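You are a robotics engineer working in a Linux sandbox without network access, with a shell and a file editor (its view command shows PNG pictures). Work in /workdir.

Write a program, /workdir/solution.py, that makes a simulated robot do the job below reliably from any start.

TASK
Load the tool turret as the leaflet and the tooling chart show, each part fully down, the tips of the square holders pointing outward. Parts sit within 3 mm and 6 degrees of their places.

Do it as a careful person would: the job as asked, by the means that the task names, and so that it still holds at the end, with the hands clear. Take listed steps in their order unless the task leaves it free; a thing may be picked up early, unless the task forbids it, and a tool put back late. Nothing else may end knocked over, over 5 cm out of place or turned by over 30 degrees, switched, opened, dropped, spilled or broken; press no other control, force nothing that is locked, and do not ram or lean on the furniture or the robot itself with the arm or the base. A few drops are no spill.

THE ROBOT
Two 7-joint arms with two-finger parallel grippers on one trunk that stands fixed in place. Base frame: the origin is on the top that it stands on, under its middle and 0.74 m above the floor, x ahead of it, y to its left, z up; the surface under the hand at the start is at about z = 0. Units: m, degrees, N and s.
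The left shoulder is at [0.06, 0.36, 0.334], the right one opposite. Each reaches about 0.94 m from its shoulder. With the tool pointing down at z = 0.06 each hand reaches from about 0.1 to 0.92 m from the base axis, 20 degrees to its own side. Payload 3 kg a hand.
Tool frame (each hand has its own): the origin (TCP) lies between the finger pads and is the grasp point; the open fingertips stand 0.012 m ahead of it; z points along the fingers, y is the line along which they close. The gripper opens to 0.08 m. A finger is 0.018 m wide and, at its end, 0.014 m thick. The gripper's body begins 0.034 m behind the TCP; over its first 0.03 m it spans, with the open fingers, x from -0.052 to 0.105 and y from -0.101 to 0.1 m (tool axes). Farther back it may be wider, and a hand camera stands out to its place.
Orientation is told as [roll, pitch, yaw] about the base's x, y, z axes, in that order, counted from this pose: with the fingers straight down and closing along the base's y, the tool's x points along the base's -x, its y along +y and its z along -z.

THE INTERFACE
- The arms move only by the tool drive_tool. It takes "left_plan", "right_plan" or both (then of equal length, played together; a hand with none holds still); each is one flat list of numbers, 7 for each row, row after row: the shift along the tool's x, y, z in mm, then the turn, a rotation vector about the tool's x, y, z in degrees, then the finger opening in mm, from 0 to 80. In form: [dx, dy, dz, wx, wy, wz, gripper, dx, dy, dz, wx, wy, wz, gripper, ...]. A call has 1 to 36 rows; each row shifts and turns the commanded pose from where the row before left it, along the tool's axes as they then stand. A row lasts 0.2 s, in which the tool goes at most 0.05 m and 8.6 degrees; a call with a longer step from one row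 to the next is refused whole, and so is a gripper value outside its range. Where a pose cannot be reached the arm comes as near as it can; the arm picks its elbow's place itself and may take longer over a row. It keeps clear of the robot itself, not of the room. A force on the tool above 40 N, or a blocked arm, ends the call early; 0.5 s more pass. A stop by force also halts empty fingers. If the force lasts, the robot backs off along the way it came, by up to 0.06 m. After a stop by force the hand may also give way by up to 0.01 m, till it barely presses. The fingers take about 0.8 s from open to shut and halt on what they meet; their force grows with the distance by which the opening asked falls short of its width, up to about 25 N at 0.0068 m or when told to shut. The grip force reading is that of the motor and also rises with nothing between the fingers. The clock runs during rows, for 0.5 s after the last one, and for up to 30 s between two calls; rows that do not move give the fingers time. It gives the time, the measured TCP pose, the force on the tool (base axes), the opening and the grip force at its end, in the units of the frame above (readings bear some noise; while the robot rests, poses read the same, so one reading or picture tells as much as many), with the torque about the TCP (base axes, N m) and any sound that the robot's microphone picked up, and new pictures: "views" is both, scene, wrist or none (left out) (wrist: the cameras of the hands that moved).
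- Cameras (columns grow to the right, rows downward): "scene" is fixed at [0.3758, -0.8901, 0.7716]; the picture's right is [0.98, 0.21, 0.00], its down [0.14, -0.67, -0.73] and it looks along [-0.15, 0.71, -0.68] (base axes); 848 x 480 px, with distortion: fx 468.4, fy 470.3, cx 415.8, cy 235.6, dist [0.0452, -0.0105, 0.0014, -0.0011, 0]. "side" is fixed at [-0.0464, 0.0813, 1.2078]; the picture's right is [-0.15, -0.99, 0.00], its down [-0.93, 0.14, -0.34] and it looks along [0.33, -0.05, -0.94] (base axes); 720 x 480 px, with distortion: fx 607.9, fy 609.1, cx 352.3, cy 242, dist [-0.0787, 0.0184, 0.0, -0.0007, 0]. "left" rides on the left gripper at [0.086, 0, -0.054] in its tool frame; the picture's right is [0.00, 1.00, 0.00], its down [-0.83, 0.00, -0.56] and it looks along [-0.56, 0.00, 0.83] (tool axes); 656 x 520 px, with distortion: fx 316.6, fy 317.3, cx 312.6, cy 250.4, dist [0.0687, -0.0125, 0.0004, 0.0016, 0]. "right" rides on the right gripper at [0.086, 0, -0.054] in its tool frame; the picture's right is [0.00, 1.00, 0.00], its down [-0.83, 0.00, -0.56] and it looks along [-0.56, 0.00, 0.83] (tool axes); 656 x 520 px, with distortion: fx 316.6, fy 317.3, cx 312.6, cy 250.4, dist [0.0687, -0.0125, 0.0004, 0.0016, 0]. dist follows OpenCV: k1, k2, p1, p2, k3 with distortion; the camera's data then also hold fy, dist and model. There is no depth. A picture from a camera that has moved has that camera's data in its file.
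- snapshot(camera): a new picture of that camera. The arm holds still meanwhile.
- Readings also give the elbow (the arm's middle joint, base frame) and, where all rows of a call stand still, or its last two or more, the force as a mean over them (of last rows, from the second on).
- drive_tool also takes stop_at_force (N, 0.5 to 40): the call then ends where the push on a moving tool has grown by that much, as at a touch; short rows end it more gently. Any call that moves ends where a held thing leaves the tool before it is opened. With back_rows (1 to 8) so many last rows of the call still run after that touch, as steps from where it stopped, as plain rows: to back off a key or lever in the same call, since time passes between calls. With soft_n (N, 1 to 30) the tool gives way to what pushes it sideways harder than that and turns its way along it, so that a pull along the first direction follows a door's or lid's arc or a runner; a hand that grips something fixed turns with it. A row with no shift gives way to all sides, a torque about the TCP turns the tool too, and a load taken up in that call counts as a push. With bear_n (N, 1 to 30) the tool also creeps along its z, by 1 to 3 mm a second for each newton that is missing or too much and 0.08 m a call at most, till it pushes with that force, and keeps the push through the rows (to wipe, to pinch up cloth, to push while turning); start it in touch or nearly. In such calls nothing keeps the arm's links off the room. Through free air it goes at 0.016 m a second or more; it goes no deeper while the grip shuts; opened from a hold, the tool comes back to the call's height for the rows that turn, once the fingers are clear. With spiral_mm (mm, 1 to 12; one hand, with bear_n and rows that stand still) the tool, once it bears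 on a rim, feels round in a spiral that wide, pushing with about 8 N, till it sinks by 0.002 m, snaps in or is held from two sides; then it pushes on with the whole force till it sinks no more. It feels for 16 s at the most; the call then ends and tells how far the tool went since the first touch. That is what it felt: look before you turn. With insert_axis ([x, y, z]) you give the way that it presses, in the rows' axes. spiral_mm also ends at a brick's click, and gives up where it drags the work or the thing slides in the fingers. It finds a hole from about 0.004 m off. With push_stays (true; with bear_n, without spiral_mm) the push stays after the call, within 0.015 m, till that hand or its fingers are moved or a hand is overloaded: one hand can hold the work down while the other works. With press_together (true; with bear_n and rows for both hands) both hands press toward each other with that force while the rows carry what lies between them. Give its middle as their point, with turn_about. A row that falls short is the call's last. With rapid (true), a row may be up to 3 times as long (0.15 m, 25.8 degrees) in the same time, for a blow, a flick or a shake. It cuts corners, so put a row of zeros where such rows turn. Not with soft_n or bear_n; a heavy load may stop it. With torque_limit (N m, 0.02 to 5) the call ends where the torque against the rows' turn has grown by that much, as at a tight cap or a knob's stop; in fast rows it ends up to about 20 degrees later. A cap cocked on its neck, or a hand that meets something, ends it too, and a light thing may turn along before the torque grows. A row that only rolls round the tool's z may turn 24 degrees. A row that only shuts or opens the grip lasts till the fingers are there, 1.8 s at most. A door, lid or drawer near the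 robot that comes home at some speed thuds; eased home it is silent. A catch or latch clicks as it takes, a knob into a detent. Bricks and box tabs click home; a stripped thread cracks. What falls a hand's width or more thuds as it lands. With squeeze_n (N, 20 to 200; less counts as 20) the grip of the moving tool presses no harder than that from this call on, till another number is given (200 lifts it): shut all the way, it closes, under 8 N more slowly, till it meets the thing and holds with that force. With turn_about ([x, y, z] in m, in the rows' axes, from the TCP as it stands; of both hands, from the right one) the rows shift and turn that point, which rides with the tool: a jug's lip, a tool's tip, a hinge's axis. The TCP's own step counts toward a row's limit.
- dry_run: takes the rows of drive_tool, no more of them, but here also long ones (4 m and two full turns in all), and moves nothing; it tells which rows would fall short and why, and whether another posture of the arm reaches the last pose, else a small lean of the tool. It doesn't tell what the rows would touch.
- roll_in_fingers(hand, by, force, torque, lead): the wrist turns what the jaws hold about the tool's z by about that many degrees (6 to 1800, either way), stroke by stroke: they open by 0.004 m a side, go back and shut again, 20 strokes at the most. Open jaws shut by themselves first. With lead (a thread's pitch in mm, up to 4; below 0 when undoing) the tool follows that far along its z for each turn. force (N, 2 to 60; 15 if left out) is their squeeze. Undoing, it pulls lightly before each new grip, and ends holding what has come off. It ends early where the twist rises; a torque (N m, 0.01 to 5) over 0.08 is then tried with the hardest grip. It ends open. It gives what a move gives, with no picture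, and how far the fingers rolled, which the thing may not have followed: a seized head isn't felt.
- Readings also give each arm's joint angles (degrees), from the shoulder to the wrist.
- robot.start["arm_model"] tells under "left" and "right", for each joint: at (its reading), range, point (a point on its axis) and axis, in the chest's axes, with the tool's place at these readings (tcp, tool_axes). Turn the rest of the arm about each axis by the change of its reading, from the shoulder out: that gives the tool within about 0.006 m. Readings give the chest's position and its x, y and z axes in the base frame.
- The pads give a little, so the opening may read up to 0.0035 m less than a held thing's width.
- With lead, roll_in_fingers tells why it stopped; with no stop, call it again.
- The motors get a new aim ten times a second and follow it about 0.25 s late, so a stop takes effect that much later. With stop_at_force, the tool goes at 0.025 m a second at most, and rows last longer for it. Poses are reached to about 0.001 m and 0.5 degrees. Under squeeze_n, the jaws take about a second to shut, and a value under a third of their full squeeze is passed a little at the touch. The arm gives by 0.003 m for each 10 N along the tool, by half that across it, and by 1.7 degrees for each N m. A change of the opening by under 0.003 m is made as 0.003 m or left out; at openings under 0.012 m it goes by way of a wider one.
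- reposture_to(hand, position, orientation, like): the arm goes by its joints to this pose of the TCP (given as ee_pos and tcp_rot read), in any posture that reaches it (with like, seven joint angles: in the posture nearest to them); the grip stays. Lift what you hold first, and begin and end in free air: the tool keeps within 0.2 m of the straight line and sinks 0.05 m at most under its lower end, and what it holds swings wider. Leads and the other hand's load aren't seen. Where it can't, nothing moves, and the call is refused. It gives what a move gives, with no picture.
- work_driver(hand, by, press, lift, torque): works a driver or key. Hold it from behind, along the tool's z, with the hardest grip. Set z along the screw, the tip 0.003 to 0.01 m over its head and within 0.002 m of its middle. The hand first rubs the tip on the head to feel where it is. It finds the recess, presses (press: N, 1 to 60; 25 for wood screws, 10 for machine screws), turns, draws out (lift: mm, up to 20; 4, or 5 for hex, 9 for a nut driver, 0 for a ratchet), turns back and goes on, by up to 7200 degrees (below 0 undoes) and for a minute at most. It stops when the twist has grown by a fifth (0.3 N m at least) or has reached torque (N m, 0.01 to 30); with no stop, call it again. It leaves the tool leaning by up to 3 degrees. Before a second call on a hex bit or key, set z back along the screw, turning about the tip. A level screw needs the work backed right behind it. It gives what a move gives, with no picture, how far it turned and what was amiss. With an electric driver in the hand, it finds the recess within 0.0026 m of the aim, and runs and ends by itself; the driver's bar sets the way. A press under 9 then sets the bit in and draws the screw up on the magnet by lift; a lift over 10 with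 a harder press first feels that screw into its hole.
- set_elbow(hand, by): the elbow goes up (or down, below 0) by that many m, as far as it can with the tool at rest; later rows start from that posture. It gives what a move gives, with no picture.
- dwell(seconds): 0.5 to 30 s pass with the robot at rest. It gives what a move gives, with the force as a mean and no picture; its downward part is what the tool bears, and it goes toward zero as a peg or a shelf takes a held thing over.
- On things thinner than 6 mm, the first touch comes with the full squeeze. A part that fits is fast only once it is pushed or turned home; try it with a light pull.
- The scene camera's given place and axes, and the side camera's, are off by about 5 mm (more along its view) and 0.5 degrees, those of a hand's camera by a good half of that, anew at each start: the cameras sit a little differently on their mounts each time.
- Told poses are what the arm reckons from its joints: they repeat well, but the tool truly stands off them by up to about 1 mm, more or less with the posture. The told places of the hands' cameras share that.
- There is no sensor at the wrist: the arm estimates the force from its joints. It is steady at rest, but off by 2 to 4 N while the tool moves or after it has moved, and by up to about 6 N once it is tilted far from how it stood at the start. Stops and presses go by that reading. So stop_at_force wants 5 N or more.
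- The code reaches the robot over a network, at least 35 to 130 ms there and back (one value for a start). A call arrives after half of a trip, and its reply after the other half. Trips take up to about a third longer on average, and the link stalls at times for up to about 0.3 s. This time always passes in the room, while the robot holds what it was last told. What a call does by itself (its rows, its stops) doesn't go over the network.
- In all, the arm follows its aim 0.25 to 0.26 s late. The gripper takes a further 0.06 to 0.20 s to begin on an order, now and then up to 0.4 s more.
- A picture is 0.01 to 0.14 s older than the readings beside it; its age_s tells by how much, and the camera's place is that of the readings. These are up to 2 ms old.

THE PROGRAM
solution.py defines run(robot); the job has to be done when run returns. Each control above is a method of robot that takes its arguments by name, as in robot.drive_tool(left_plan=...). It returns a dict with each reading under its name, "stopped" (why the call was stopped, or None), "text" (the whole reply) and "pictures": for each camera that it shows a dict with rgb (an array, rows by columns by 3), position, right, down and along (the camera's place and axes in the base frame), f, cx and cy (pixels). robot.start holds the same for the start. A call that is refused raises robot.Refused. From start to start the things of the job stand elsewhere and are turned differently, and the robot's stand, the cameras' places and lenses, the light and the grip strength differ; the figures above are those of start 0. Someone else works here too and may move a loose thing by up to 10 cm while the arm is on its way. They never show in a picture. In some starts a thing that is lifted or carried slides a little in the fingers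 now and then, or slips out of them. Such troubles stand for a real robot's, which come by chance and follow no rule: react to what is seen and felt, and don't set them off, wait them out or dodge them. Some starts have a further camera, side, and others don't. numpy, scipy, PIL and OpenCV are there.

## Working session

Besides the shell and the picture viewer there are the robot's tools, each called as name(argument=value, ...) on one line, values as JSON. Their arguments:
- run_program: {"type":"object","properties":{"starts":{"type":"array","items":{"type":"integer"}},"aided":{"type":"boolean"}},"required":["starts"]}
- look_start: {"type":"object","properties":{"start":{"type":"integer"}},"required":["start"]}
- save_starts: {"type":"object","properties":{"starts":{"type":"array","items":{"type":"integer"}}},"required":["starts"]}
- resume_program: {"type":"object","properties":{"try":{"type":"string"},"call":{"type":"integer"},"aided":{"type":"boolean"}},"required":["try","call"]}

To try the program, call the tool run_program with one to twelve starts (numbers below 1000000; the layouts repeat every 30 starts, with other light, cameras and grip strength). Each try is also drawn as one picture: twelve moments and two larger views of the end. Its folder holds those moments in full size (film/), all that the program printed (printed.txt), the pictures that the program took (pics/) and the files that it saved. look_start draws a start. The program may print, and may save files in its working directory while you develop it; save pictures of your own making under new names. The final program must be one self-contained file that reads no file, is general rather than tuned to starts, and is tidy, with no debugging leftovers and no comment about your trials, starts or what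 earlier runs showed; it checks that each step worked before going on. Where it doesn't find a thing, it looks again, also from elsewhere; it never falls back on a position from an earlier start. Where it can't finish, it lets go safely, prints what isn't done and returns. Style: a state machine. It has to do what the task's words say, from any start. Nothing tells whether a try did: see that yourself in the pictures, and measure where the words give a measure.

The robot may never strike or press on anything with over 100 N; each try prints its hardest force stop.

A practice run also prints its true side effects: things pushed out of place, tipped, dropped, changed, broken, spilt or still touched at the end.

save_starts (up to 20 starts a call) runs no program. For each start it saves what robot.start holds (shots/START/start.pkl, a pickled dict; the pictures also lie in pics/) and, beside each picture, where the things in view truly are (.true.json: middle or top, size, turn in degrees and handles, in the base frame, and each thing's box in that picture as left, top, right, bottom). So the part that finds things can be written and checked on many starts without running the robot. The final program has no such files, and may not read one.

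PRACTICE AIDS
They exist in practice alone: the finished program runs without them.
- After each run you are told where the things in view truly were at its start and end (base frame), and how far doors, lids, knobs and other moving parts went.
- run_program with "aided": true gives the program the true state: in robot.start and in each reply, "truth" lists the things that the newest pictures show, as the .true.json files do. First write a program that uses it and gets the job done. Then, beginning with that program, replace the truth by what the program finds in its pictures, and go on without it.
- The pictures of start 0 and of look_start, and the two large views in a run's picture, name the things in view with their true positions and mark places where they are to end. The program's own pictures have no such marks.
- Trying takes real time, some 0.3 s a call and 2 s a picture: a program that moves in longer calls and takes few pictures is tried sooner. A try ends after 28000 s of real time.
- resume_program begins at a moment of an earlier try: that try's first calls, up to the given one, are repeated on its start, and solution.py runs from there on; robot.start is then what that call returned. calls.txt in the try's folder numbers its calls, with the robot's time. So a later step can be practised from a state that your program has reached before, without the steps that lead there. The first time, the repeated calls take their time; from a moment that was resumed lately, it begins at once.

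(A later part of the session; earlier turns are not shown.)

```bash
cd /workdir; cat src/p6_motion.py src/p8_looking.py
```

```text
# ------------------------------------------------------------------------------------ motion

HOME = rad([-12, -33, -2, 146, -1, 67, -13])
PARK = rad([-65, -30, 0, 135, 0, 75, -13])
UNFOLDED = rad([-15, 0, 110])                             # joints 2 to 4 where the wrist has room to turn over
JOINT_WEIGHTS = np.array([1, 1, 0.8, 0.8, 0.4, 0.4, 0.25])
TRAVEL_GAP, LINK_GAP = 0.018, 0.012


class Trouble(Exception):
    """A step did not go as planned."""


class NoWay(Trouble):
    """An arm cannot get to a posture; nothing was touched."""


class Rig:
    """The robot, and the moves that keep it clear of the scene."""

    def __init__(self, robot):
        self.robot = robot
        self.arms = [Arm(name, robot.start) for name in ("left", "right")]
        self.scene = Scene(self.arms)

    def other(self, arm):
        return self.arms[arm is self.arms[0]]

    def command(self, control, **arguments):
        """Runs a control and tells why it was stopped, if it was."""
        reply = getattr(self.robot, control)(**arguments)
        for arm in self.arms:
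            arm.read(reply)
        return reply["stopped"]

    def drive(self, arm, goal, step=0.03, **options):
        """Takes the tool straight to the goal, and tells why it was stopped, if it was."""
        offset = inverse(arm.pose) @ goal
        count = int(max(norm(offset[:3, 3]) / step, norm(rotvec(offset[:3, :3])) / rad(6))) + 1
        way = np.concatenate([arm.pose[None], between(arm.pose, goal, count)])
        steps = inverse(way[:-1]) @ way[1:]
        rows = np.c_[steps[:, :3, 3] * 1000, np.degrees(rotvec(steps[:, :3, :3])), np.full(count, arm.asked * 1000)]
        for first in range(0, count, 36):
            stopped = self.command("drive_tool", **{f"{arm.name}_plan": rows[first:first + 36].ravel().tolist()}, **options)
            if stopped:
                return stopped
        return None

    def feel(self, arm, goal, step, force):
        """A straight move that ends at a touch. The force reading drifts, so a stop has to repeat."""
        for attempt in range(4):
            before = arm.pose
            stopped = self.drive(arm, goal, step, stop_at_force=force)
            if not stopped or norm(arm.pose[:3, 3] - goal[:3, 3]) < 0.004 or "left the tool" in stopped:
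                break
            if attempt and norm(arm.pose[:3, 3] - before[:3, 3]) < 0.002:
                break
        return stopped

    def glide(self, arm, goal, step=0.03, force=None):
        """A straight move that has to arrive."""
        stopped = self.feel(arm, goal, step, force) if force else self.drive(arm, goal, step)
        if norm(arm.pose[:3, 3] - goal[:3, 3]) > 0.003:
            if stopped:
                raise Trouble(f"the {arm.name} hand was stopped on its way")
            arm.barred.append(arm.joints)
            raise NoWay(f"the {arm.name} hand does not reach")

    def rise(self, arm, height):
        """Lifts the tool by that much, or as far as the arm follows freely."""
        poses = between(arm.pose, shifted(arm.pose, height * Z), 8)
        way = arm.follow(arm.joints, poses)
        room = self.link_room(arm, way, self.scene.things, self.other(arm).joints)
        free = np.cumprod((arm.slack(way).min(1) > rad(1)) & (room > min(room[0], 0) - 0.004)).sum()
        if free and height > 0.002:
            self.drive(arm, poses[free - 1], 0.015)

    def set_fingers(self, arm, opening):
        arm.asked = min(opening, WIDEST)
        self.command("drive_tool", **{f"{arm.name}_plan": [0.0] * 6 + [arm.asked * 1000]})

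    def link_room(self, arm, joints, things, other_joints):
        """By how much the links in each posture are farther from everything than they must be."""
        balls, others = arm.balls(joints), self.other(arm).balls(other_joints)
        apart = (norm(balls[:, 6:, None] - others) - BALL_RADII[6:, None] - BALL_RADII).min((1, 2))
        clear = clearance(things, balls[:, MOVING_LINKS], BALL_RADII[MOVING_LINKS], 0.08)
        return np.min([clear - LINK_GAP, apart - 0.02, arm.own_gap(balls) + 0.002], 0)

    def room(self, arm, joints):
        """The same for the whole arm, with its fingers and its load, when it travels."""
        things = self.scene.things
        points = [BODY_POINTS, finger_points(round(arm.opening, 3))]
        if arm.load:
            points.append(apply(arm.load.pose, arm.load.kind.surface))
        clear = clearance(things, apply(arm.tool(joints), np.vstack(points)[::2]), enough=TRAVEL_GAP + 0.01)
        return np.minimum(clear - TRAVEL_GAP, self.link_room(arm, joints, things, self.other(arm).joints))

    def route(self, arm, goal, shunned):
        """Postures that lead to the goal on free straight joint moves: a lazily checked road map."""
        nodes = np.array([arm.joints, goal])
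        least = np.minimum(self.room(arm, nodes) - 0.006, 0)
        verdicts = {}

        def free(i, j):
            if (i, j) not in verdicts:
                share = np.linspace(0, 1, int(norm((nodes[i] - nodes[j]) * JOINT_WEIGHTS) / 0.035) + 3)
                limit = sum(least[k] * np.clip(1 - abs(share - at) * len(share) / 6, 0, 1)
                            for k, at in ((i, 0), (j, 1)) if k < 2)
                way = nodes[i] + share[:, None] * (nodes[j] - nodes[i])
                verdicts[i, j] = (not any(norm(way - joints).min() < 0.1 for joints in shunned)
                                  and all((self.room(arm, way[k::3]) >= (limit + 0 * share)[k::3]).all() for k in range(3)))
            return verdicts[i, j]

        raised = [arm.follow(joints, between(pose, shifted(pose, 0.18 * Z), 6))[[0, 1, 3, 5]]
                  for joints, pose in zip(nodes, arm.tool(nodes))]
        unfolded = [np.r_[share * joints[0], UNFOLDED, joints[4:]] for share in (0, 0.6, 1) for joints in nodes]
        fresh = np.vstack(raised + unfolded + [HOME, PARK])
        for spread in (0.2, 0.3, 0.4, 0.5, 0.6, 0.7):
            fresh = fresh[(arm.slack(fresh).min(1) > rad(3)) & (abs(fresh[:, 1]) > rad(3)) & (self.room(arm, fresh) > 0)]
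            nodes = np.vstack([nodes, fresh])
            costs = norm((nodes[:, None] - nodes) * JOINT_WEIGHTS) + 0.3
            for _ in range(60):
                for (i, j), verdict in verdicts.items():
                    costs[i, j] = costs[j, i] = costs[i, j] * verdict
                before = dijkstra(costs, indices=1, return_predecessors=True)[1]
                path = [0]
                while before[path[-1]] >= 0:
                    path.append(before[path[-1]])
                if path[-1] != 1:
                    break
                if all(free(*sorted(pair)) for pair in zip(path, path[1:])):
                    return nodes[path[1:]]
            mix = self.scene.chance.dirichlet([0.3] * 5, 24) @ np.array([nodes[0], goal, HOME, *unfolded[:2]])
            fresh = mix + self.scene.chance.normal(0, spread, mix.shape)
        arm.barred.append(goal)
        raise NoWay(f"no free way for the {arm.name} arm")

    def legs(self, arm, start, end):
        """Splits a joint move into legs on which the tool goes nearly straight.

        The robot tilts a load the shortest way, whatever the joints would do; so that way has to be theirs, too.
        """
        tools = arm.tool(np.linspace(start, end, 9))
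        straight = np.linspace(tools[0], tools[-1], 9)
        bulge = norm((tools - straight)[:, :3, 3]).max()
        sag = straight[:, 2, 3].min() - tools[:, 2, 3].min()
        sway = angle_between(tools[4, 2, :3], straight[4, 2, :3]) if arm.load else 0
        if bulge < 0.09 and sag < 0.025 and sway < rad(2.5) and abs(end - start).max() < rad(110):
            return [end]
        return self.legs(arm, start, (start + end) / 2) + self.legs(arm, (start + end) / 2, end)

    def travel(self, arm, goal):
        """Takes the arm to a posture through free air."""
        shunned = []
        for _ in range(7):
            path = [arm.joints, *self.route(arm, goal, shunned)]
            for joints in [leg for pair in zip(path, path[1:]) for leg in self.legs(arm, *pair)]:
                if not self.hop(arm, joints):
                    shunned.append((arm.joints + joints) / 2)
                    break
                if abs(arm.joints - joints).max() > rad(12):
                    break
            errors = norm(arm.balls(arm.joints) - arm.balls(goal))
            if errors[MOVING_LINKS].max() < 0.06 and errors[-len(HAND_BALLS):].max() < 0.01:
                return
        arm.barred.append(goal)
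        raise NoWay(f"the {arm.name} arm does not get to its posture")

    def hop(self, arm, joints):
        """One leg of a travel, by the joints or else straight; tells whether the robot took it."""
        pose = arm.tool(joints)
        angles = Rotation.from_matrix(pose[:3, :3] @ DOWN).as_euler("xyz", True)
        try:
            stopped = self.command("reposture_to", hand=arm.name, position=pose[:3, 3].tolist(),
                                   orientation=angles.tolist(), like=np.degrees(joints).tolist())
        except self.robot.Refused:
            way = arm.follow(arm.joints, between(arm.pose, pose, 24))
            if arm.slack(way).min() < rad(1) or self.room(arm, way).min() < -0.006:
                return False
            stopped = self.drive(arm, pose)
        if stopped:
            raise Trouble(f"the {arm.name} arm was stopped ({stopped})")
        return True

    def park(self, arm):
        if abs(arm.joints - PARK).max() > rad(20):
            self.travel(arm, PARK)


# ----------------------------------------------------------------------------------- looking

# The survey's camera places (x, y toward the arm's own side, z), with yaw and dip in degrees.
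SURVEY = np.array([(0.2, -0.03, 0.42, -20, 80), (0.22, 0.2, 0.42, -40, 88), (0.33, 0.08, 0.46, 0, 90),
                   (0.44, 0.15, 0.5, 90, 88), (0.44, 0.58, 0.5, 90, 88), (0.34, 0.4, 0.46, 0, 90),
                   (0.18, 0.6, 0.44, 35, 88), (0.3, 0.72, 0.44, 0, 88)])
UNSEEN = Thing(Kind("all that may stand on the bench",
                    [box(0.17, 0.8, -1, 1, 0, 0.27), box(-0.1, 0.2, -1, 1, 0, 0.13), box(0.76, 0.9, -1, 1, 0, 0.9)]))


class Eyes:
    """Takes the hand cameras to where they see what is asked."""

    def __init__(self, planner):
        self.planner, self.rig, self.scene = planner, planner.rig, planner.scene

    def snap(self, arm, reach=np.inf):
        view = View(arm, self.rig.other(arm), self.rig.robot.snapshot(camera=arm.name)["pictures"][arm.name], reach)
        if arm.white is not None:
            view.develop()
        trace("snap", view, self.scene, reach)
        return view

    def tour(self, arm, shots):
        """A view for each shot that the arm can get to; a shot is a list of tool poses, the best first."""
        self.rig.park(self.rig.other(arm))
        views = []
        for tools in shots:
            stance = self.planner.viewpoint(arm, tools)
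            with contextlib.suppress(NoWay):
                if stance:
                    self.rig.travel(arm, stance.hover)
                    views.append(self.snap(arm))
        return views

    def everywhere(self, scatter=0.0):
        """Views of the whole bench, from the survey's places or scattered about them."""
        views = []
        for arm in self.rig.arms:
            places = SURVEY + scatter * self.scene.chance.normal(0, (0.05, 0.05, 0.03, 30, 8), SURVEY.shape)
            views += self.tour(arm, [looking(np.array([x, y * arm.side, z]), 0, rad(yaw * arm.side), rad(dip))
                                     for x, y, z, yaw, dip in places])
        return views

    def around(self, place, distance, arm=None):
        """Views of a place from three sides, by the given arm or the nearer one."""
        arm = arm or min(self.rig.arms, key=lambda arm: norm(arm.shoulder - place))
        heading = np.arctan2(*(place - arm.shoulder)[1::-1]) + self.scene.chance.normal(0, 0.15)
        return self.tour(arm, [[looking(place, distance * far, heading + rad(side + swing), rad(dip))
                                for far in (1, 1.3) for dip in (58, 72) for swing in (0, 20, -20)]
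                               for side in (-80, 0, 80)])
```

```bash
cd /workdir; cat src/p7_planning.py
```

```text
# ---------------------------------------------------------------------------------- planning

Grip = namedtuple("Grip", "cost pose width")              # pose: the tool in the part's frame
Stance = namedtuple("Stance", "cost tool hover")          # hover: the joints with the tool risen
Plan = namedtuple("Plan", "cost arm part width pick goal job", defaults=[None])      # a nudge: width 0, goal a shift
EASY, HARD, NUDGE = 5.5, 11, 15                           # costs: taken at once; worth avoiding; that of a nudge
RISE, STRIDE = 0.075, 0.025
PLAY = 0.003                                              # the least gap between an open finger and its part
SPINS = spun(np.arange(24) * np.pi / 12)


@functools.cache
def grips(kind):
    """The ways to hold a part of that kind: both pads meet it well, and nothing else of the hand does."""
    shape, found = Thing(kind), []
    for hold in kind.holds:
        offsets = sorted({sign * offset for offset in hold.offsets for sign in (1, -1)})
        pads = np.array([[(x, y, z) for x in (-0.006, 0, 0.006) for z in (-0.003, 0.003, 0.009)]
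                         for y in (-hold.width / 2, hold.width / 2)])
        for height, offset, way, tilt in itertools.product(hold.heights, offsets, hold.ways, rad(np.arange(-180, 180, 15))):
            past_axis = 0.009 * (abs(np.sin(tilt)) + abs(np.cos(tilt))) - abs(offset)
            if kind.symmetric and way is ENDWISE:
                if offset < 0 or abs(tilt - np.pi / 2) > 0.01:
                    continue
            elif offset * np.sin(tilt) < -1e-6 or (kind.symmetric and past_axis < 0.0035):
                continue
            for flip in range(1 if kind.symmetric else 2):
                pose = frame(height * Z, way) @ frame(offset * X, turn(1, tilt) @ DOWN @ turn(2, flip * np.pi)) @ frame(-PAD * Z)
                if (shape.distance(apply(pose, pads)).min(1).max() < 0.0021
                        and shape.distance(apply(pose, BODY_POINTS)).min() > 0.004
                        and shape.distance(apply(pose, finger_points(hold.width + 0.002))).min() > 0.0009):
                    sight = (pose @ CAMERA)[:3, 3] - pose[:3, 3]
                    end_on = kind.length > 0.08 and abs(sight[2]) > 0.9 * norm(sight)
                    cost = 0.25 * hold.heights.index(height) + 80 * abs(offset) + 2 * (way is ENDWISE) + 1.5 * end_on
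                    found.append(Grip(cost, pose, hold.width))
    return found


def cheapest(options):
    return min(filter(None, options), key=lambda option: option.cost, default=None)


def lean_cost(tools):
    return 1.5 * np.arccos(np.clip(-tools[..., 2, 2], -1, 1)) ** 2


def holding(kind, poses, grip):
    """The tool poses with which the grip holds a part at any of these poses."""
    return (np.reshape(poses, (-1, 1, 4, 4)) @ (SPINS if kind.symmetric else SPINS[:1]) @ grip).reshape(-1, 4, 4)


def ranked(kind, *ends):
    """The grips worth trying for a part that has to be held at these poses, each after its least cost."""
    bounds = [(grip.cost + sum(lean_cost(holding(kind, poses, grip.pose)).min() for poses in ends), grip)
              for grip in grips(kind)]
    return sorted((pair for pair in bounds if pair[0] < 7), key=lambda pair: pair[0])


def hand_costs(tools, width, things, leeway=0.0):
    """The cost of coming down to each tool pose with the fingers just open; inf where there is no room."""
    costs, tight = np.where(tools[:, 2, 2] < 0.05, lean_cost(tools), np.inf), np.zeros(len(tools), bool)
    for height, weight in ((0, 1), (0.02, 0), (RISE, 0.3)):
        for points, wanted, scale in ((finger_points(width + 2 * PLAY), 0.0012, 0.002), (BODY_POINTS, 0.006, 0.006)):
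            free = np.isfinite(costs)
            gaps = clearance(things, apply(shifted(tools[free], height * Z), points), enough=wanted + 4 * scale) + leeway
            costs[free] += np.where(gaps > wanted / 4, 2 * weight * np.exp(np.minimum((wanted - gaps) / scale, 1)), np.inf)
            tight[free] |= gaps < wanted
    return costs + 7 * tight


def opening_for(tool, width, things):
    """The opening that shares the room fairly between the part and its neighbours."""
    for play in (0.008, 0.006, 0.0045):
        points = apply(shifted(tool, 0.004 * Z), finger_points(width + 2 * play))
        if clearance(things, points[None] + (0, 0, 0))[0] > 0.7 * play:
            return width + 2 * play
    return width + 2 * PLAY


def pushers(part, way):
    """Tool poses with the fingers together, low behind a part that is to be pushed that way; and their costs."""
    pitches, yaws = np.reshape(np.meshgrid(rad([0, 20, -20, 42, -42]), np.arange(12) * np.pi / 6), (2, -1))
    tools = frame(axes=tool_axes(pitches, yaws + np.arctan2(way[1], way[0])))
    tools = shifted(tools, -0.006 * tools[:, :3, 2])
    heights = apply(part.pose, part.kind.vertices)[:, 2]
    tips = heights.min() + np.clip(np.ptp(heights) / 2 - 0.005, 0.003, 0.012)
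    tools[:, 2, 3] += tips - apply(tools, finger_points(2 * PLAY))[..., 2].min(1)
    starts, costs = [], []
    for aside in np.array([0, 0.25, -0.25, 0.6, -0.6]) * part.kind.size:
        line = part.middle + aside * np.cross(Z, way) - np.arange(0.09, 0, -0.002)[:, None] * way
        gaps = part.distance(line)
        for gap in (0.014, 0.021) if gaps.min() < 0.006 else ():
            starts.append(line[np.argmax(gaps < gap)] * (1, 1, 0))
            costs.append(0.5 * np.sin(2 * yaws) ** 2 + 4 * abs(aside) / part.kind.size)
    return shifted(tools, np.array(starts)[:, None]).reshape(-1, 4, 4), np.ravel(costs)


class Planner:
    """Chooses arms, grips and postures for looking and for carrying."""

    def __init__(self, rig):
        self.rig, self.scene = rig, rig.scene
        self.assessed = set()                             # parts known to stay within easy reach
        self.known_picks = defaultdict(dict)              # by part and grip, while the scene stays as it is
        self.failed = []                                  # tool poses at which a grip went wrong
        self.nudged = []                                  # places from which a part was pushed away
        self.shifts = Counter()                           # how often each part was set aside

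    def stance(self, arm, tools, costs, near, things, rise=RISE):
        """The cheapest free posture for one of the tool poses from which the tool can rise; or None."""
        free = np.flatnonzero(np.isfinite(costs))
        postures = [arm.postures(tool, 110 if len(free) < 8 else 50) for tool in tools[free]]
        which = np.repeat(free, [len(joints) for joints in postures])
        joints = np.vstack(postures + [np.zeros((0, 7))])

        def strain(joints):
            return (np.exp(-abs(arm.slack(joints)) / 0.12).sum(-1) + 0.12 * norm((joints - HOME) * JOINT_WEIGHTS)
                    + 0.07 * joints[..., 2] ** 2 + 0.05 * joints[..., 4] ** 2 + 0.1 * norm((joints - near) * JOINT_WEIGHTS))

        order = np.argsort(costs[which] + 2 * strain(joints))
        for first in range(0, min(len(order), 600), 100):
            batch = order[first:first + 100]
            room = self.rig.link_room(arm, joints[batch], things, PARK)
            batch, room = batch[room > 0], room[room > 0]
            if not len(batch):
                continue
            way = arm.follow(joints[batch], [shifted(tools[which[batch]], z * Z) for z in np.linspace(0, rise, 4)])
            room = np.minimum(room, self.rig.link_room(arm, way[:, -1], things, PARK))
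            swing = norm(np.diff(way, axis=1)).max(1)
            good = (room > 0) & (arm.slack(way).min((1, 2)) > rad(3)) & (swing < 0.22)
            for barred in arm.barred:
                good &= norm(way[:, -1] - barred) > 0.8
            totals = (costs[which[batch]] + strain(way[:, 0]) + strain(way[:, -1]) + np.exp(-abs(room) / 0.012)
                      + 10 * np.maximum(swing - 0.1, 0))
            if good.any():
                best = np.where(good, totals, np.inf).argmin()
                return Stance(totals[best], tools[which[batch[best]]], way[best, -1])
        return None

    def viewpoint(self, arm, tools):
        """A stance for the first of the tool poses, or one that costs clearly less; or None."""
        tools = np.reshape(tools, (-1, 4, 4))
        free = clearance(self.scene.things, apply(tools, HAND_BALLS), HAND_RADII) > 0.015
        return self.stance(arm, tools, np.where(free, 0.02 * np.arange(len(tools)), np.inf), arm.joints, self.scene.things, 0)

    def picks(self, part, grip, things):
        """The stances, by arm, in which the part can be taken with the grip."""
        tools = holding(part.kind, part.pose, grip.pose)
        costs = hand_costs(tools, grip.width, things)
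        for tool in self.failed:
            costs += 4 * (norm(apply(tools, HAND_BALLS) - apply(tool, HAND_BALLS)).max(1) < 0.02)
        stances = {arm: self.stance(arm, tools, costs, arm.joints, things) for arm in self.rig.arms}
        return {arm: stance for arm, stance in stances.items() if stance}

    def effort(self, part, things):
        """The cost of picking the part up among these things, unless it is plainly easy."""
        least = np.inf
        for bound, grip in ranked(part.kind, part.pose):
            if bound > least - 0.8 or least < 2:
                break
            least = min([least] + [grip.cost + stance.cost for stance in self.picks(part, grip, things).values()])
        return least

    def handy(self, part, things):
        """Whether a part that lies among these things is easy to stand up."""
        return any(stance.cost < 4.5 for _, grip in ranked(part.kind, part.pose, np.eye(4))[:4]
                   for stance in self.picks(part, grip, things).values())

    def carry(self, part, goals):
        """The cheapest plan to take the part to the first of the goals that is easy to get to; or None.

        Each goal is one or more poses that are equally good.
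        """
        things, picks, best = self.scene.without(part), self.known_picks[part], None
        for goal in goals:
            for bound, grip in ranked(part.kind, part.pose, goal):
                if best and bound > best.cost - 1.2:
                    break
                if id(grip) not in picks:
                    picks[id(grip)] = self.picks(part, grip, things)
                starts = {arm: start for arm, start in picks[id(grip)].items()
                          if not best or grip.cost + start.cost < best.cost - 1}
                if not starts:
                    continue
                tools = holding(part.kind, goal, grip.pose)
                costs = hand_costs(tools, grip.width, things)
                for arm, start in starts.items():
                    end = self.stance(arm, tools, costs, start.hover, things)
                    if end and (not best or grip.cost + start.cost + end.cost < best.cost):
                        best = Plan(grip.cost + start.cost + end.cost, arm, part, grip.width, start, goal)
            if best and best.cost - best.pick.cost < EASY:
                break
        return best

    def set_down(self, arm, goal):
        """The stance in which the arm's load is at the goal; or None."""
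        tools = holding(arm.load.kind, goal, inverse(arm.load.pose))
        costs = hand_costs(tools, round(arm.opening, 3), self.scene.things, 0.0015)
        return self.stance(arm, tools, costs, arm.joints, self.scene.things)

    def openness(self, part, places):
        """The room for the part at these places, and their merit, which also counts the arms' reach."""
        room = np.min([thing.distance(places) for thing in self.scene.without(part)]
                      + [-self.scene.bench.kind.key.sideways(places) - 0.05], 0)
        reach = np.min([abs(norm(places[:, :2] - arm.shoulder[:2]) - 0.42) for arm in self.rig.arms], 0)
        chance = self.scene.chance.normal(0, 0.004, len(places))
        return room, np.minimum(room, 0.14) - 0.3 * np.maximum(reach - 0.08, 0) + chance

    def rests(self, part):
        """Goals where a part can be set aside in the open, from upright to as tilted as it is now.

        A part that stands on its head may also be let go at a slant, so that it tips onto its side.
        """
        kind, things = part.kind, self.scene.without(part)
        places = at_height(np.mgrid[0.16:0.56:0.02, -0.8:0.8:0.02].reshape(2, -1).T, 0.02)
        room, merit = self.openness(part, places)
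        away = norm(places[:, :2] - part.middle[:2])
        merit = np.where((room < kind.size + 0.01) | (away < 0.05), -np.inf, merit - 0.04 * away)
        spots = []
        while len(spots) < 5 and np.isfinite(merit.max()):
            spots.append(places[merit.argmax(), :2])
            merit[norm(places[:, :2] - spots[-1]) < 0.12] = -np.inf
        ways = sorted(kind.rests + [turn(1, rad(30)) @ kind.rests[1]], key=lambda axes: -axes[2, 2])
        for axes in (axes for axes in ways if axes[2, 2] > part.axis[2] - 0.1):
            standing = abs(axes[2, 2]) > 0.99
            yaws = np.arange(1 if standing and kind.symmetric else 8) * np.pi / 4
            goals = [kind.resting(spot, turn(2, yaws) @ axes) for spot in spots]
            if not standing:
                yield from filter(len, (poses[[self.handy(Thing(kind, pose), things) for pose in poses]] for poses in goals))
            if not standing or kind.length < 10 * kind.shank.radius:
                yield from goals
            if axes[2, 2] > 0.99:
                yield from (seat @ spun(yaws) for seat in self.scene.free_seats(kind, HOLDER_STAND, TOOL_STAND))

    def in_the_way(self, seat, loose):
        """The loose parts that keep a part from coming down onto its seat."""
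        points = np.vstack([apply(shifted(seat.pose, z * Z), seat.kind.surface) for z in (0, 0.03, 0.06)])
        return [part for part in loose if part.distance(points).min() < 0.002]

    def rescue(self, part, seats, fixed):
        """A plan to set the part aside, if what goes into the turret before it would hem it in; or None."""
        last = max(index for index, (kind, _) in enumerate(JOBS) if kind is part.kind)
        future = list(seats.values())[:max(last, len(STEPS[0]))]
        near = min(norm(other.middle - part.middle) for other in future) < 0.2
        later = self.effort(part, fixed + future) if near else 0
        if later < 4 or self.effort(part, fixed) >= later - 1.5:
            self.assessed.add(part)
        elif self.effort(part, self.scene.without(part)) < later - 1:
            return self.aside(part)
        return None

    def aside(self, part):
        """A plan to set the part aside, as upright as it fairly can be; or None."""
        plans = []
        if self.shifts[part] < 4 and not self.scene.carries(part):
            for _, goals in itertools.groupby(self.rests(part), lambda goal: round(goal[0, 2, 2], 1)):
                plans += filter(None, [self.carry(part, goals)])
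                if plans and plans[-1].cost < HARD + self.shifts[part]:
                    return plans[-1]
        return cheapest(plans)

    def outlook(self, part, way):
        """What it would cost to get at the part after a push, and whether there is room for it."""
        things, pose = self.scene.without(part), shifted(part.pose, way)
        room, merit = self.openness(part, part.middle[None] + way)
        if room[0] < 0.005 or clearance(things, apply(pose, part.kind.surface)[None])[0] < -0.008:
            return np.inf
        handy = defaultdict(list)
        for grip in (grip for grip in grips(part.kind) if grip.cost < 0.9):
            handy[grip.width] += [tool for tool in holding(part.kind, pose, grip.pose) if tool[2, 2] < -0.95]
        ease = min([12] + [hand_costs(np.array(tools), width, things).min() for width, tools in handy.items() if tools])
        return ease - 60 * merit[0] + 12 * norm(way) + sum(3 for place in self.nudged if norm(place - part.middle - way) < 0.02)

    def nudge(self, part):
        """A plan to push a part that is hard to grip toward the open; or None."""
        things, options = self.scene.without(part), []
        for way in at_height(circle(1, 16, self.scene.chance.random()), 0):
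            outlooks = itertools.takewhile(np.isfinite, (self.outlook(part, steps * STRIDE * way) for steps in range(1, 7)))
            options += [(outlook, tuple(way), steps) for steps, outlook in enumerate(outlooks, 1)]

        @functools.cache
        def hands(way, steps):
            tools, costs = hands(way, steps - 1) if steps else pushers(part, np.array(way))
            costs = np.maximum(costs, hand_costs(shifted(tools, steps * STRIDE * np.array(way)), 0, things + [part] * (not steps))
                               + (0 if steps else costs))
            return tools[np.isfinite(costs)], costs[np.isfinite(costs)]

        for _, way, steps in sorted(options):
            plans, push = [], steps * STRIDE * np.array(way)
            for arm in self.rig.arms:
                if start := self.stance(arm, *hands(way, steps), arm.joints, things):
                    path = arm.follow(start.hover, [start.tool, *between(start.tool, shifted(start.tool, push), 6)])
                    if arm.slack(path).min() > rad(2) and self.rig.link_room(arm, path, things, PARK).min() > 0:
                        plans.append(Plan(NUDGE + 0.1 * start.cost, arm, part, 0, start, push))
            if plans:
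                return cheapest(plans)
        return None

    def next_carry(self, jobs, placed):
        """A plan that does one of the jobs, or else makes way for one; or None."""
        self.known_picks.clear()
        seats = loaded(self.scene.all(TURRET)[0], placed)
        loose = [part for part in self.scene.all(*PARTS) if part not in placed.values()]
        loose.sort(key=lambda part: -round(part.axis[2], 1))
        for part in loose:
            if part not in self.assessed and (plan := self.rescue(part, seats, self.scene.without(*loose))):
                return plan
        plans, obstacles = [], []
        wanted = [part for part in loose if any(part.kind is kind for kind, _ in jobs)]
        for job, part in itertools.product(jobs, wanted):
            if part.kind is job[0]:
                blocking = self.in_the_way(seats[job], [other for other in loose if other is not part])
                obstacles += blocking
                if not blocking and not self.scene.carries(part) and (plan := self.carry(part, [seats[job].pose])):
                    plans.append(plan._replace(job=job))
                    if plan.cost < EASY:
                        return plans[-1]
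        near = [other for part in wanted + [seats[job] for job in jobs] for other in loose
                if norm(other.middle - part.middle) < 0.12]
        for part in dict.fromkeys(obstacles + wanted + near):
            if any(plan.cost < HARD for plan in plans):
                break
            if not (plans and self.shifts[part] and part.axis[2] > 0.99):
                plans += filter(None, [self.aside(part)])
        for part in obstacles + wanted:
            if not any(plan.cost < NUDGE + 2 for plan in plans) and not self.scene.carries(part):
                plans += filter(None, [self.nudge(part)])
        return cheapest(plans)
```

```bash
cd /workdir; cat src/p9_machine.py; cat dev/mt.py
```

```text
# ------------------------------------------------------------------------- the state machine

State = enum.Enum("State", "SURVEY CHOOSE APPROACH NUDGE GRIP LIFT CARRY ALIGN LOWER RELEASE "
                           "RECOVER REVIEW INSPECT LET_GO DONE")
IN_HAND, BELOW = 0.13, 0.22                               # how far a part is from the camera
MOST_TROUBLES, MOST_CARRIES, MOST_SEARCHES = 30, 45, 3


class Loader:
    """Each state is the method of that name; it checks its own result and returns the next state."""

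    def __init__(self, robot):
        self.rig = Rig(robot)
        self.scene = self.rig.scene
        self.planner = Planner(self.rig)
        self.eyes = Eyes(self.planner)
        self.arm = self.rig.arms[0]
        self.plan = None                                  # the carry in hand
        self.target = None                                # the tool pose that the hand is making for
        self.doubt = None                                 # the place to look at after a trouble
        self.doubted = []                                 # places where a thing was missed, and looked for since
        self.troubles = self.carries = self.searches = self.attempts = 0
        self.inspected = False

    def run(self):
        state = State.SURVEY
        while state is not State.DONE:
            try:
                trace("state", state.name)
                state = getattr(self, state.name.lower())()
            except (Trouble, self.rig.robot.Refused, ValueError, LookupError, cv2.error) as trouble:
                print(f"{state.name.lower()}: {trouble}")
                trace("trouble", type(trouble).__name__, str(trouble), __import__("traceback").format_exc())
                self.troubles += 1
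                if state in (State.GRIP, State.NUDGE):
                    self.planner.failed.append(self.target)
                state = (State.DONE if state is State.LET_GO else
                         State.RECOVER if self.troubles < MOST_TROUBLES else State.LET_GO)
        placed = self.scene.placed()
        undone = [f"{kind.name} in station {station}" for kind, station in JOBS if (kind, station) not in placed]
        print("Not done: " + ", ".join(undone) if undone else "The turret is loaded.")

    def survey(self):
        """Finds all things, and how the cameras sit on the hands."""
        self.scene.things[:] = self.scene.all(MAST, FOOT) + [UNSEEN]
        for arm in self.rig.arms:
            self.rig.rise(arm, 0.34 - arm.pose[2, 3])
        views = self.eyes.everywhere(scatter=min(self.troubles, 1))
        self.scene.things.remove(UNSEEN)
        self.scene.balance(views)
        self.scene.find_bench(views)
        self.scene.search_furniture(views)
        if any(self.scene.missing()[kind] for kind in (TURRET, *BOARDS)):
            self.scene.bench = None
            raise Trouble("the turret or a board is not to be seen")
        self.scene.calibrate(views)
        self.scene.prop_boards(views)
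        self.scene.search_parts(views)
        hub = self.scene.all(TURRET)[0].middle
        for arm in self.rig.arms[::-1]:
            views += self.eyes.around(hub, 0.22, arm)
        self.scene.calibrate(views)
        for part in self.scene.all(*PARTS):
            self.scene.confirm(part, views)
        self.doubt = hub
        return State.REVIEW if self.scene.missing() else State.CHOOSE

    def choose(self):
        """Plans the next carry for the first step of the leaflet that is not done."""
        placed = self.scene.placed()
        steps = [[job for job in step if job not in placed] for step in STEPS]
        if not any(steps):
            return State.LET_GO if self.inspected else State.INSPECT
        self.plan = self.planner.next_carry(next(filter(None, steps)), placed)
        trace("plan", self.plan)
        if self.plan and self.carries < MOST_CARRIES:
            self.arm, self.inspected = self.plan.arm, False
            return State.APPROACH
        self.searches += 1
        self.doubt = None
        for arm in self.rig.arms:
            arm.barred.clear()
        return State.REVIEW if self.searches <= MOST_SEARCHES and not self.plan else State.LET_GO

    def sight(self, view):
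        """Checks the part before the hand and its neighbours; tells by how far the aim had to change."""
        part, before = self.plan.part, self.plan.part.pose
        missed = [part] if view.shows(part, self.scene.things) and not self.scene.confirm(part, [view]) else []
        for thing in missed + self.scene.gone(view):
            if all(norm(thing.middle - place) > 0.006 for place in self.doubted):
                self.doubted.append(thing.middle)
                self.doubt = thing.middle
                raise Trouble(f"a {thing.kind.name} is not where it was")
        aim, self.target = self.target, part.pose @ inverse(before) @ self.target
        return norm(self.target[:3, 3] - aim[:3, 3]) + 0.01 * norm(rotvec(self.target[:3, :3] @ aim[:3, :3].T))

    def approach(self):
        """Brings the open hand over the part, and looks whether it is still there."""
        arm, part = self.arm, self.plan.part
        self.target, self.doubt = self.plan.pick.tool, part.middle
        self.rig.park(self.rig.other(arm))
        width = self.plan.width
        self.rig.set_fingers(arm, opening_for(self.target, width, self.scene.without(part)) if width else 2 * PLAY)
        try:
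            self.rig.travel(arm, self.plan.pick.hover)
        except NoWay:
            return State.CHOOSE
        self.carries += 1
        if self.sight(self.eyes.snap(arm, BELOW)) > 0.004:
            return State.CHOOSE
        return State.GRIP if width else State.NUDGE

    def nudge(self):
        """Comes down behind a part that is hemmed in and pushes it gently toward the open; then seeks it anew."""
        arm, part, push = self.arm, self.plan.part, self.plan.goal
        self.planner.nudged.append(part.middle)
        self.rig.glide(arm, shifted(self.target, RISE * Z))
        self.rig.glide(arm, self.target, 0.005, force=7)
        self.rig.feel(arm, shifted(self.target, push), 0.004, 7)
        self.scene.things.remove(part)
        self.doubt = part.middle + (arm.pose - self.target)[:3, 3]
        self.rig.rise(arm, RISE)
        return State.REVIEW

    def grip(self):
        """Comes down round the part, shuts the fingers and checks their opening."""
        arm, part = self.arm, self.plan.part
        self.rig.glide(arm, shifted(self.target, RISE * Z))
        self.rig.glide(arm, self.target, 0.005, force=7)
        view = self.eyes.snap(arm, IN_HAND)
        correction = self.sight(view)
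        inverted = self.scene.upside_down(part, view)
        if inverted:
            part.pose = part.pose @ STOPPER.end_for_end
        if inverted or correction > 0.012:
            self.rig.rise(arm, RISE)
            return State.CHOOSE
        if correction > 0.001:
            self.rig.glide(arm, self.target, 0.003, force=7)
        opening = arm.asked
        self.rig.set_fingers(arm, 0)
        trace("grip", part, self.plan.width, arm.opening)
        self.scene.things.remove(part)
        if not -0.0035 < arm.opening - self.plan.width < 0.002:
            self.rig.set_fingers(arm, opening)
            raise Trouble(f"the fingers did not close on the {part.kind.name}")
        arm.load, self.attempts = Thing(part.kind, inverse(self.target) @ part.pose), 0
        return State.LIFT

    def lift(self):
        """Lifts the part clear and looks how it lies in the fingers."""
        arm, part = self.arm, self.plan.part
        self.rig.rise(arm, RISE)
        self.check_hold()
        view = self.eyes.snap(arm, IN_HAND)
        self.scene.measure(arm.load, view)
        if self.scene.upside_down(Thing(part.kind, view.tool @ arm.load.pose), view):
            part.pose, arm.load.pose = part.pose @ STOPPER.end_for_end, arm.load.pose @ STOPPER.end_for_end
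        return State.CARRY

    def carry(self):
        """Takes the load over its goal; failing that, over a place where it can be set aside."""
        arm, plan = self.arm, self.plan
        self.attempts += 1
        goals = itertools.chain([plan.goal] * (self.attempts < 5), self.planner.rests(plan.part), [plan.part.pose])
        for goal in goals:
            for _ in range(3):
                stance = self.planner.set_down(arm, goal)
                if not stance:
                    break
                with contextlib.suppress(NoWay):
                    self.rig.travel(arm, stance.hover)
                    self.plan = plan._replace(goal=stance.tool @ arm.load.pose, job=plan.job if goal is plan.goal else None)
                    return State.ALIGN
        raise Trouble(f"there is no place for the {plan.part.kind.name}")

    def aim(self):
        """Sees where the load is in the fingers and where its seat is; tells by how far the aim changed."""
        arm, goal = self.arm, self.plan.goal
        self.check_hold()
        before, view = goal @ inverse(arm.load.pose), self.eyes.snap(arm, IN_HAND)
        error = np.zeros(3)
        if self.plan.job:
            error = self.scene.register(view, Thing(arm.load.kind, view.tool @ arm.load.pose))
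        self.scene.measure(arm.load, view)
        self.target = shifted(goal @ inverse(arm.load.pose), error)
        return norm(apply(self.target, BODY_POINTS) - apply(before, BODY_POINTS)).max()

    def align(self):
        """Brings the load in line with its goal, just above where it will first touch."""
        arm = self.arm
        if self.aim() > 0.008 and self.attempts < 7:
            return State.CARRY
        heights = np.arange(0, RISE, 0.002)
        gaps = clearance(self.scene.things, apply(shifted(self.plan.goal, heights[:, None] * Z), arm.load.kind.shank.vertices))
        near = heights[min(np.argmax(gaps > 0.008) or len(heights), len(heights) - 1)]
        self.rig.glide(arm, shifted(self.target, RISE * Z))
        self.rig.glide(arm, shifted(self.target, near * Z), 0.005, force=8)
        self.aim()
        self.rig.glide(arm, shifted(self.target, near * Z), 0.003)
        return State.LOWER

    def lower(self):
        """Presses the load lightly home, and feels for the hole if it stops on the rim."""
        arm = self.arm
        short = self.press()
        if short > 0.003 and self.scene.socketed(self.plan.goal):
            down = (-arm.pose[2, :3]).tolist()
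            self.rig.command("drive_tool", **{f"{arm.name}_plan": [0.0] * 14}, bear_n=8, spiral_mm=4, insert_axis=down)
            short = self.press()
            if short > 0.003 and self.attempts < 7:
                raise Trouble(f"the {arm.load.kind.name} stops {short * 1000:.0f} mm short")
        return State.RELEASE

    def press(self):
        """Goes straight down until the load bears; tells how far it is from being fully down."""
        arm = self.arm
        self.check_hold()
        self.rig.feel(arm, shifted(arm.pose, (self.target[2, 3] - 0.002 - arm.pose[2, 3]) * Z), 0.0025, 10 if self.plan.job else 7)
        trace("lower", None, arm.pose[2, 3] - self.target[2, 3], arm.force)
        self.check_hold()
        return arm.pose[2, 3] - self.target[2, 3]

    def release(self):
        """Lets go, rises, and looks whether the part stays as it was set."""
        arm, part = self.arm, self.plan.part
        self.rig.set_fingers(arm, opening_for(arm.pose, round(arm.opening, 3), self.scene.things))
        arm.load, part.pose = None, self.plan.goal
        self.doubt = part.middle
        self.scene.things.append(part)
        self.planner.shifts[part] += not self.plan.job
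        self.rig.rise(arm, RISE)
        view = self.eyes.snap(arm, BELOW)
        if self.plan.job:
            self.scene.register(view, part)
        return State.CHOOSE if view.shows(part, self.scene.things) and self.scene.confirm(part, [view]) else State.REVIEW

    def holds(self):
        return self.arm.load is not None and self.arm.opening > 0.008

    def check_hold(self):
        if not self.holds():
            raise Trouble(f"the {self.arm.load.kind.name} slipped out")

    def recover(self):
        """Gets the hand clear after a trouble; a part that is still held is carried on."""
        arm = self.arm
        if self.scene.bench is None:
            return State.SURVEY
        if self.holds():
            self.rig.rise(arm, 0.14 - (arm.pose @ arm.load.pose)[2, 3])
            self.scene.measure(arm.load, self.eyes.snap(arm, IN_HAND))
            return State.CARRY
        if arm.load:
            arm.load, self.doubt = None, arm.pose[:3, 3] * (1, 1, 0)
        self.rig.rise(arm, 0.22 - arm.pose[2, 3])
        return State.REVIEW

    def review(self):
        """Looks again where there is doubt, and over the whole bench if something stays missing."""
        views = []
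        if self.doubt is not None:
            views = self.eyes.around(self.doubt, 0.28)
            self.scene.review(views)
        if self.scene.missing() or not views:
            self.scene.review(views + self.eyes.everywhere(scatter=1))
        trace("review", self.scene)
        return State.CHOOSE

    def inspect(self):
        """Looks at the loaded turret from all sides."""
        hub = self.scene.all(TURRET)[0].middle + 0.05 * Z
        self.scene.review([view for arm in self.rig.arms for view in self.eyes.around(hub, 0.28, arm)])
        self.inspected = True
        return State.CHOOSE

    def let_go(self):
        """Sets down what is still held, and takes both hands away."""
        arm = self.arm
        if self.holds():
            self.rig.feel(arm, shifted(arm.pose, -arm.pose[2, 3] * Z), 0.005, 7)
            self.rig.set_fingers(arm, arm.opening + 2 * PLAY)
        arm.load = None
        for arm in (arm, self.rig.other(arm)):
            self.rig.rise(arm, 0.22 - arm.pose[2, 3])
            with contextlib.suppress(NoWay):
                self.rig.park(arm)
        return State.DONE


def run(robot):
    Loader(robot).run()
"""replay the in-hand measurements of runs: mt.py RUN... ; prints those that are off or were changed"""
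from lk import *
def one(r,i,verbose=False):
    v,sc,arm=r.look(i);load=arm.load;before=v.tool@load.pose;TRACE.clear();t=time.time()
    verdict=sc.measure(load,v);P=v.tool@load.pose
    a,b=TRM.vs(r.L,i,(load.kind.name,before)),TRM.vs(r.L,i,(load.kind.name,P))
    if b is None: return None
    def bad(P,x): return norm(x[0])>3.5 or min(abs(TRM.tilt(P)-x[1]),abs(180-TRM.tilt(P)-x[1]))>4
    swung=norm(rotvec(P[:3,:3]@before[:3,:3].T))>0.001
    if bad(P,b) or swung or verbose:
        print(os.path.basename(r.p),i,load.kind.name,'BAD' if bad(P,b) else 'ok ','was',np.round(a[0],1),f'{TRM.tilt(before):.0f}','now',np.round(b[0],1),f'{TRM.tilt(P):.0f}/{b[1]}',np.array(TRACE[0][2][2:]),np.array(verdict[2:]),flush=True)
    if verbose:
        for x in TRACE:
            if x[0]=='swung': print('    ',np.round(TRM.vs(r.L,i,(load.kind.name,x[1].pose))[0],1),f'{TRM.tilt(x[1].pose):.0f}',np.array(x[2][1:]))
    return TRACE[0][2].edges,time.time()-t
if __name__=='__main__':
    if sys.argv[-1].isdigit():
        r=Run(sys.argv[1])
        for i in sys.argv[2:]: one(r,int(i),True)
    else:
      for run in sys.argv[1:]:
        r=Run(run);R=np.array([x for i,s in r.snaps.items() if s[3]['load'] for x in [one(r,i)] if x])
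        print(run,len(R),'edges<0.6: %.2f'%(R[:,0]<0.6).mean(),'time %.1f'%R[:,1].sum(),flush=True)
```

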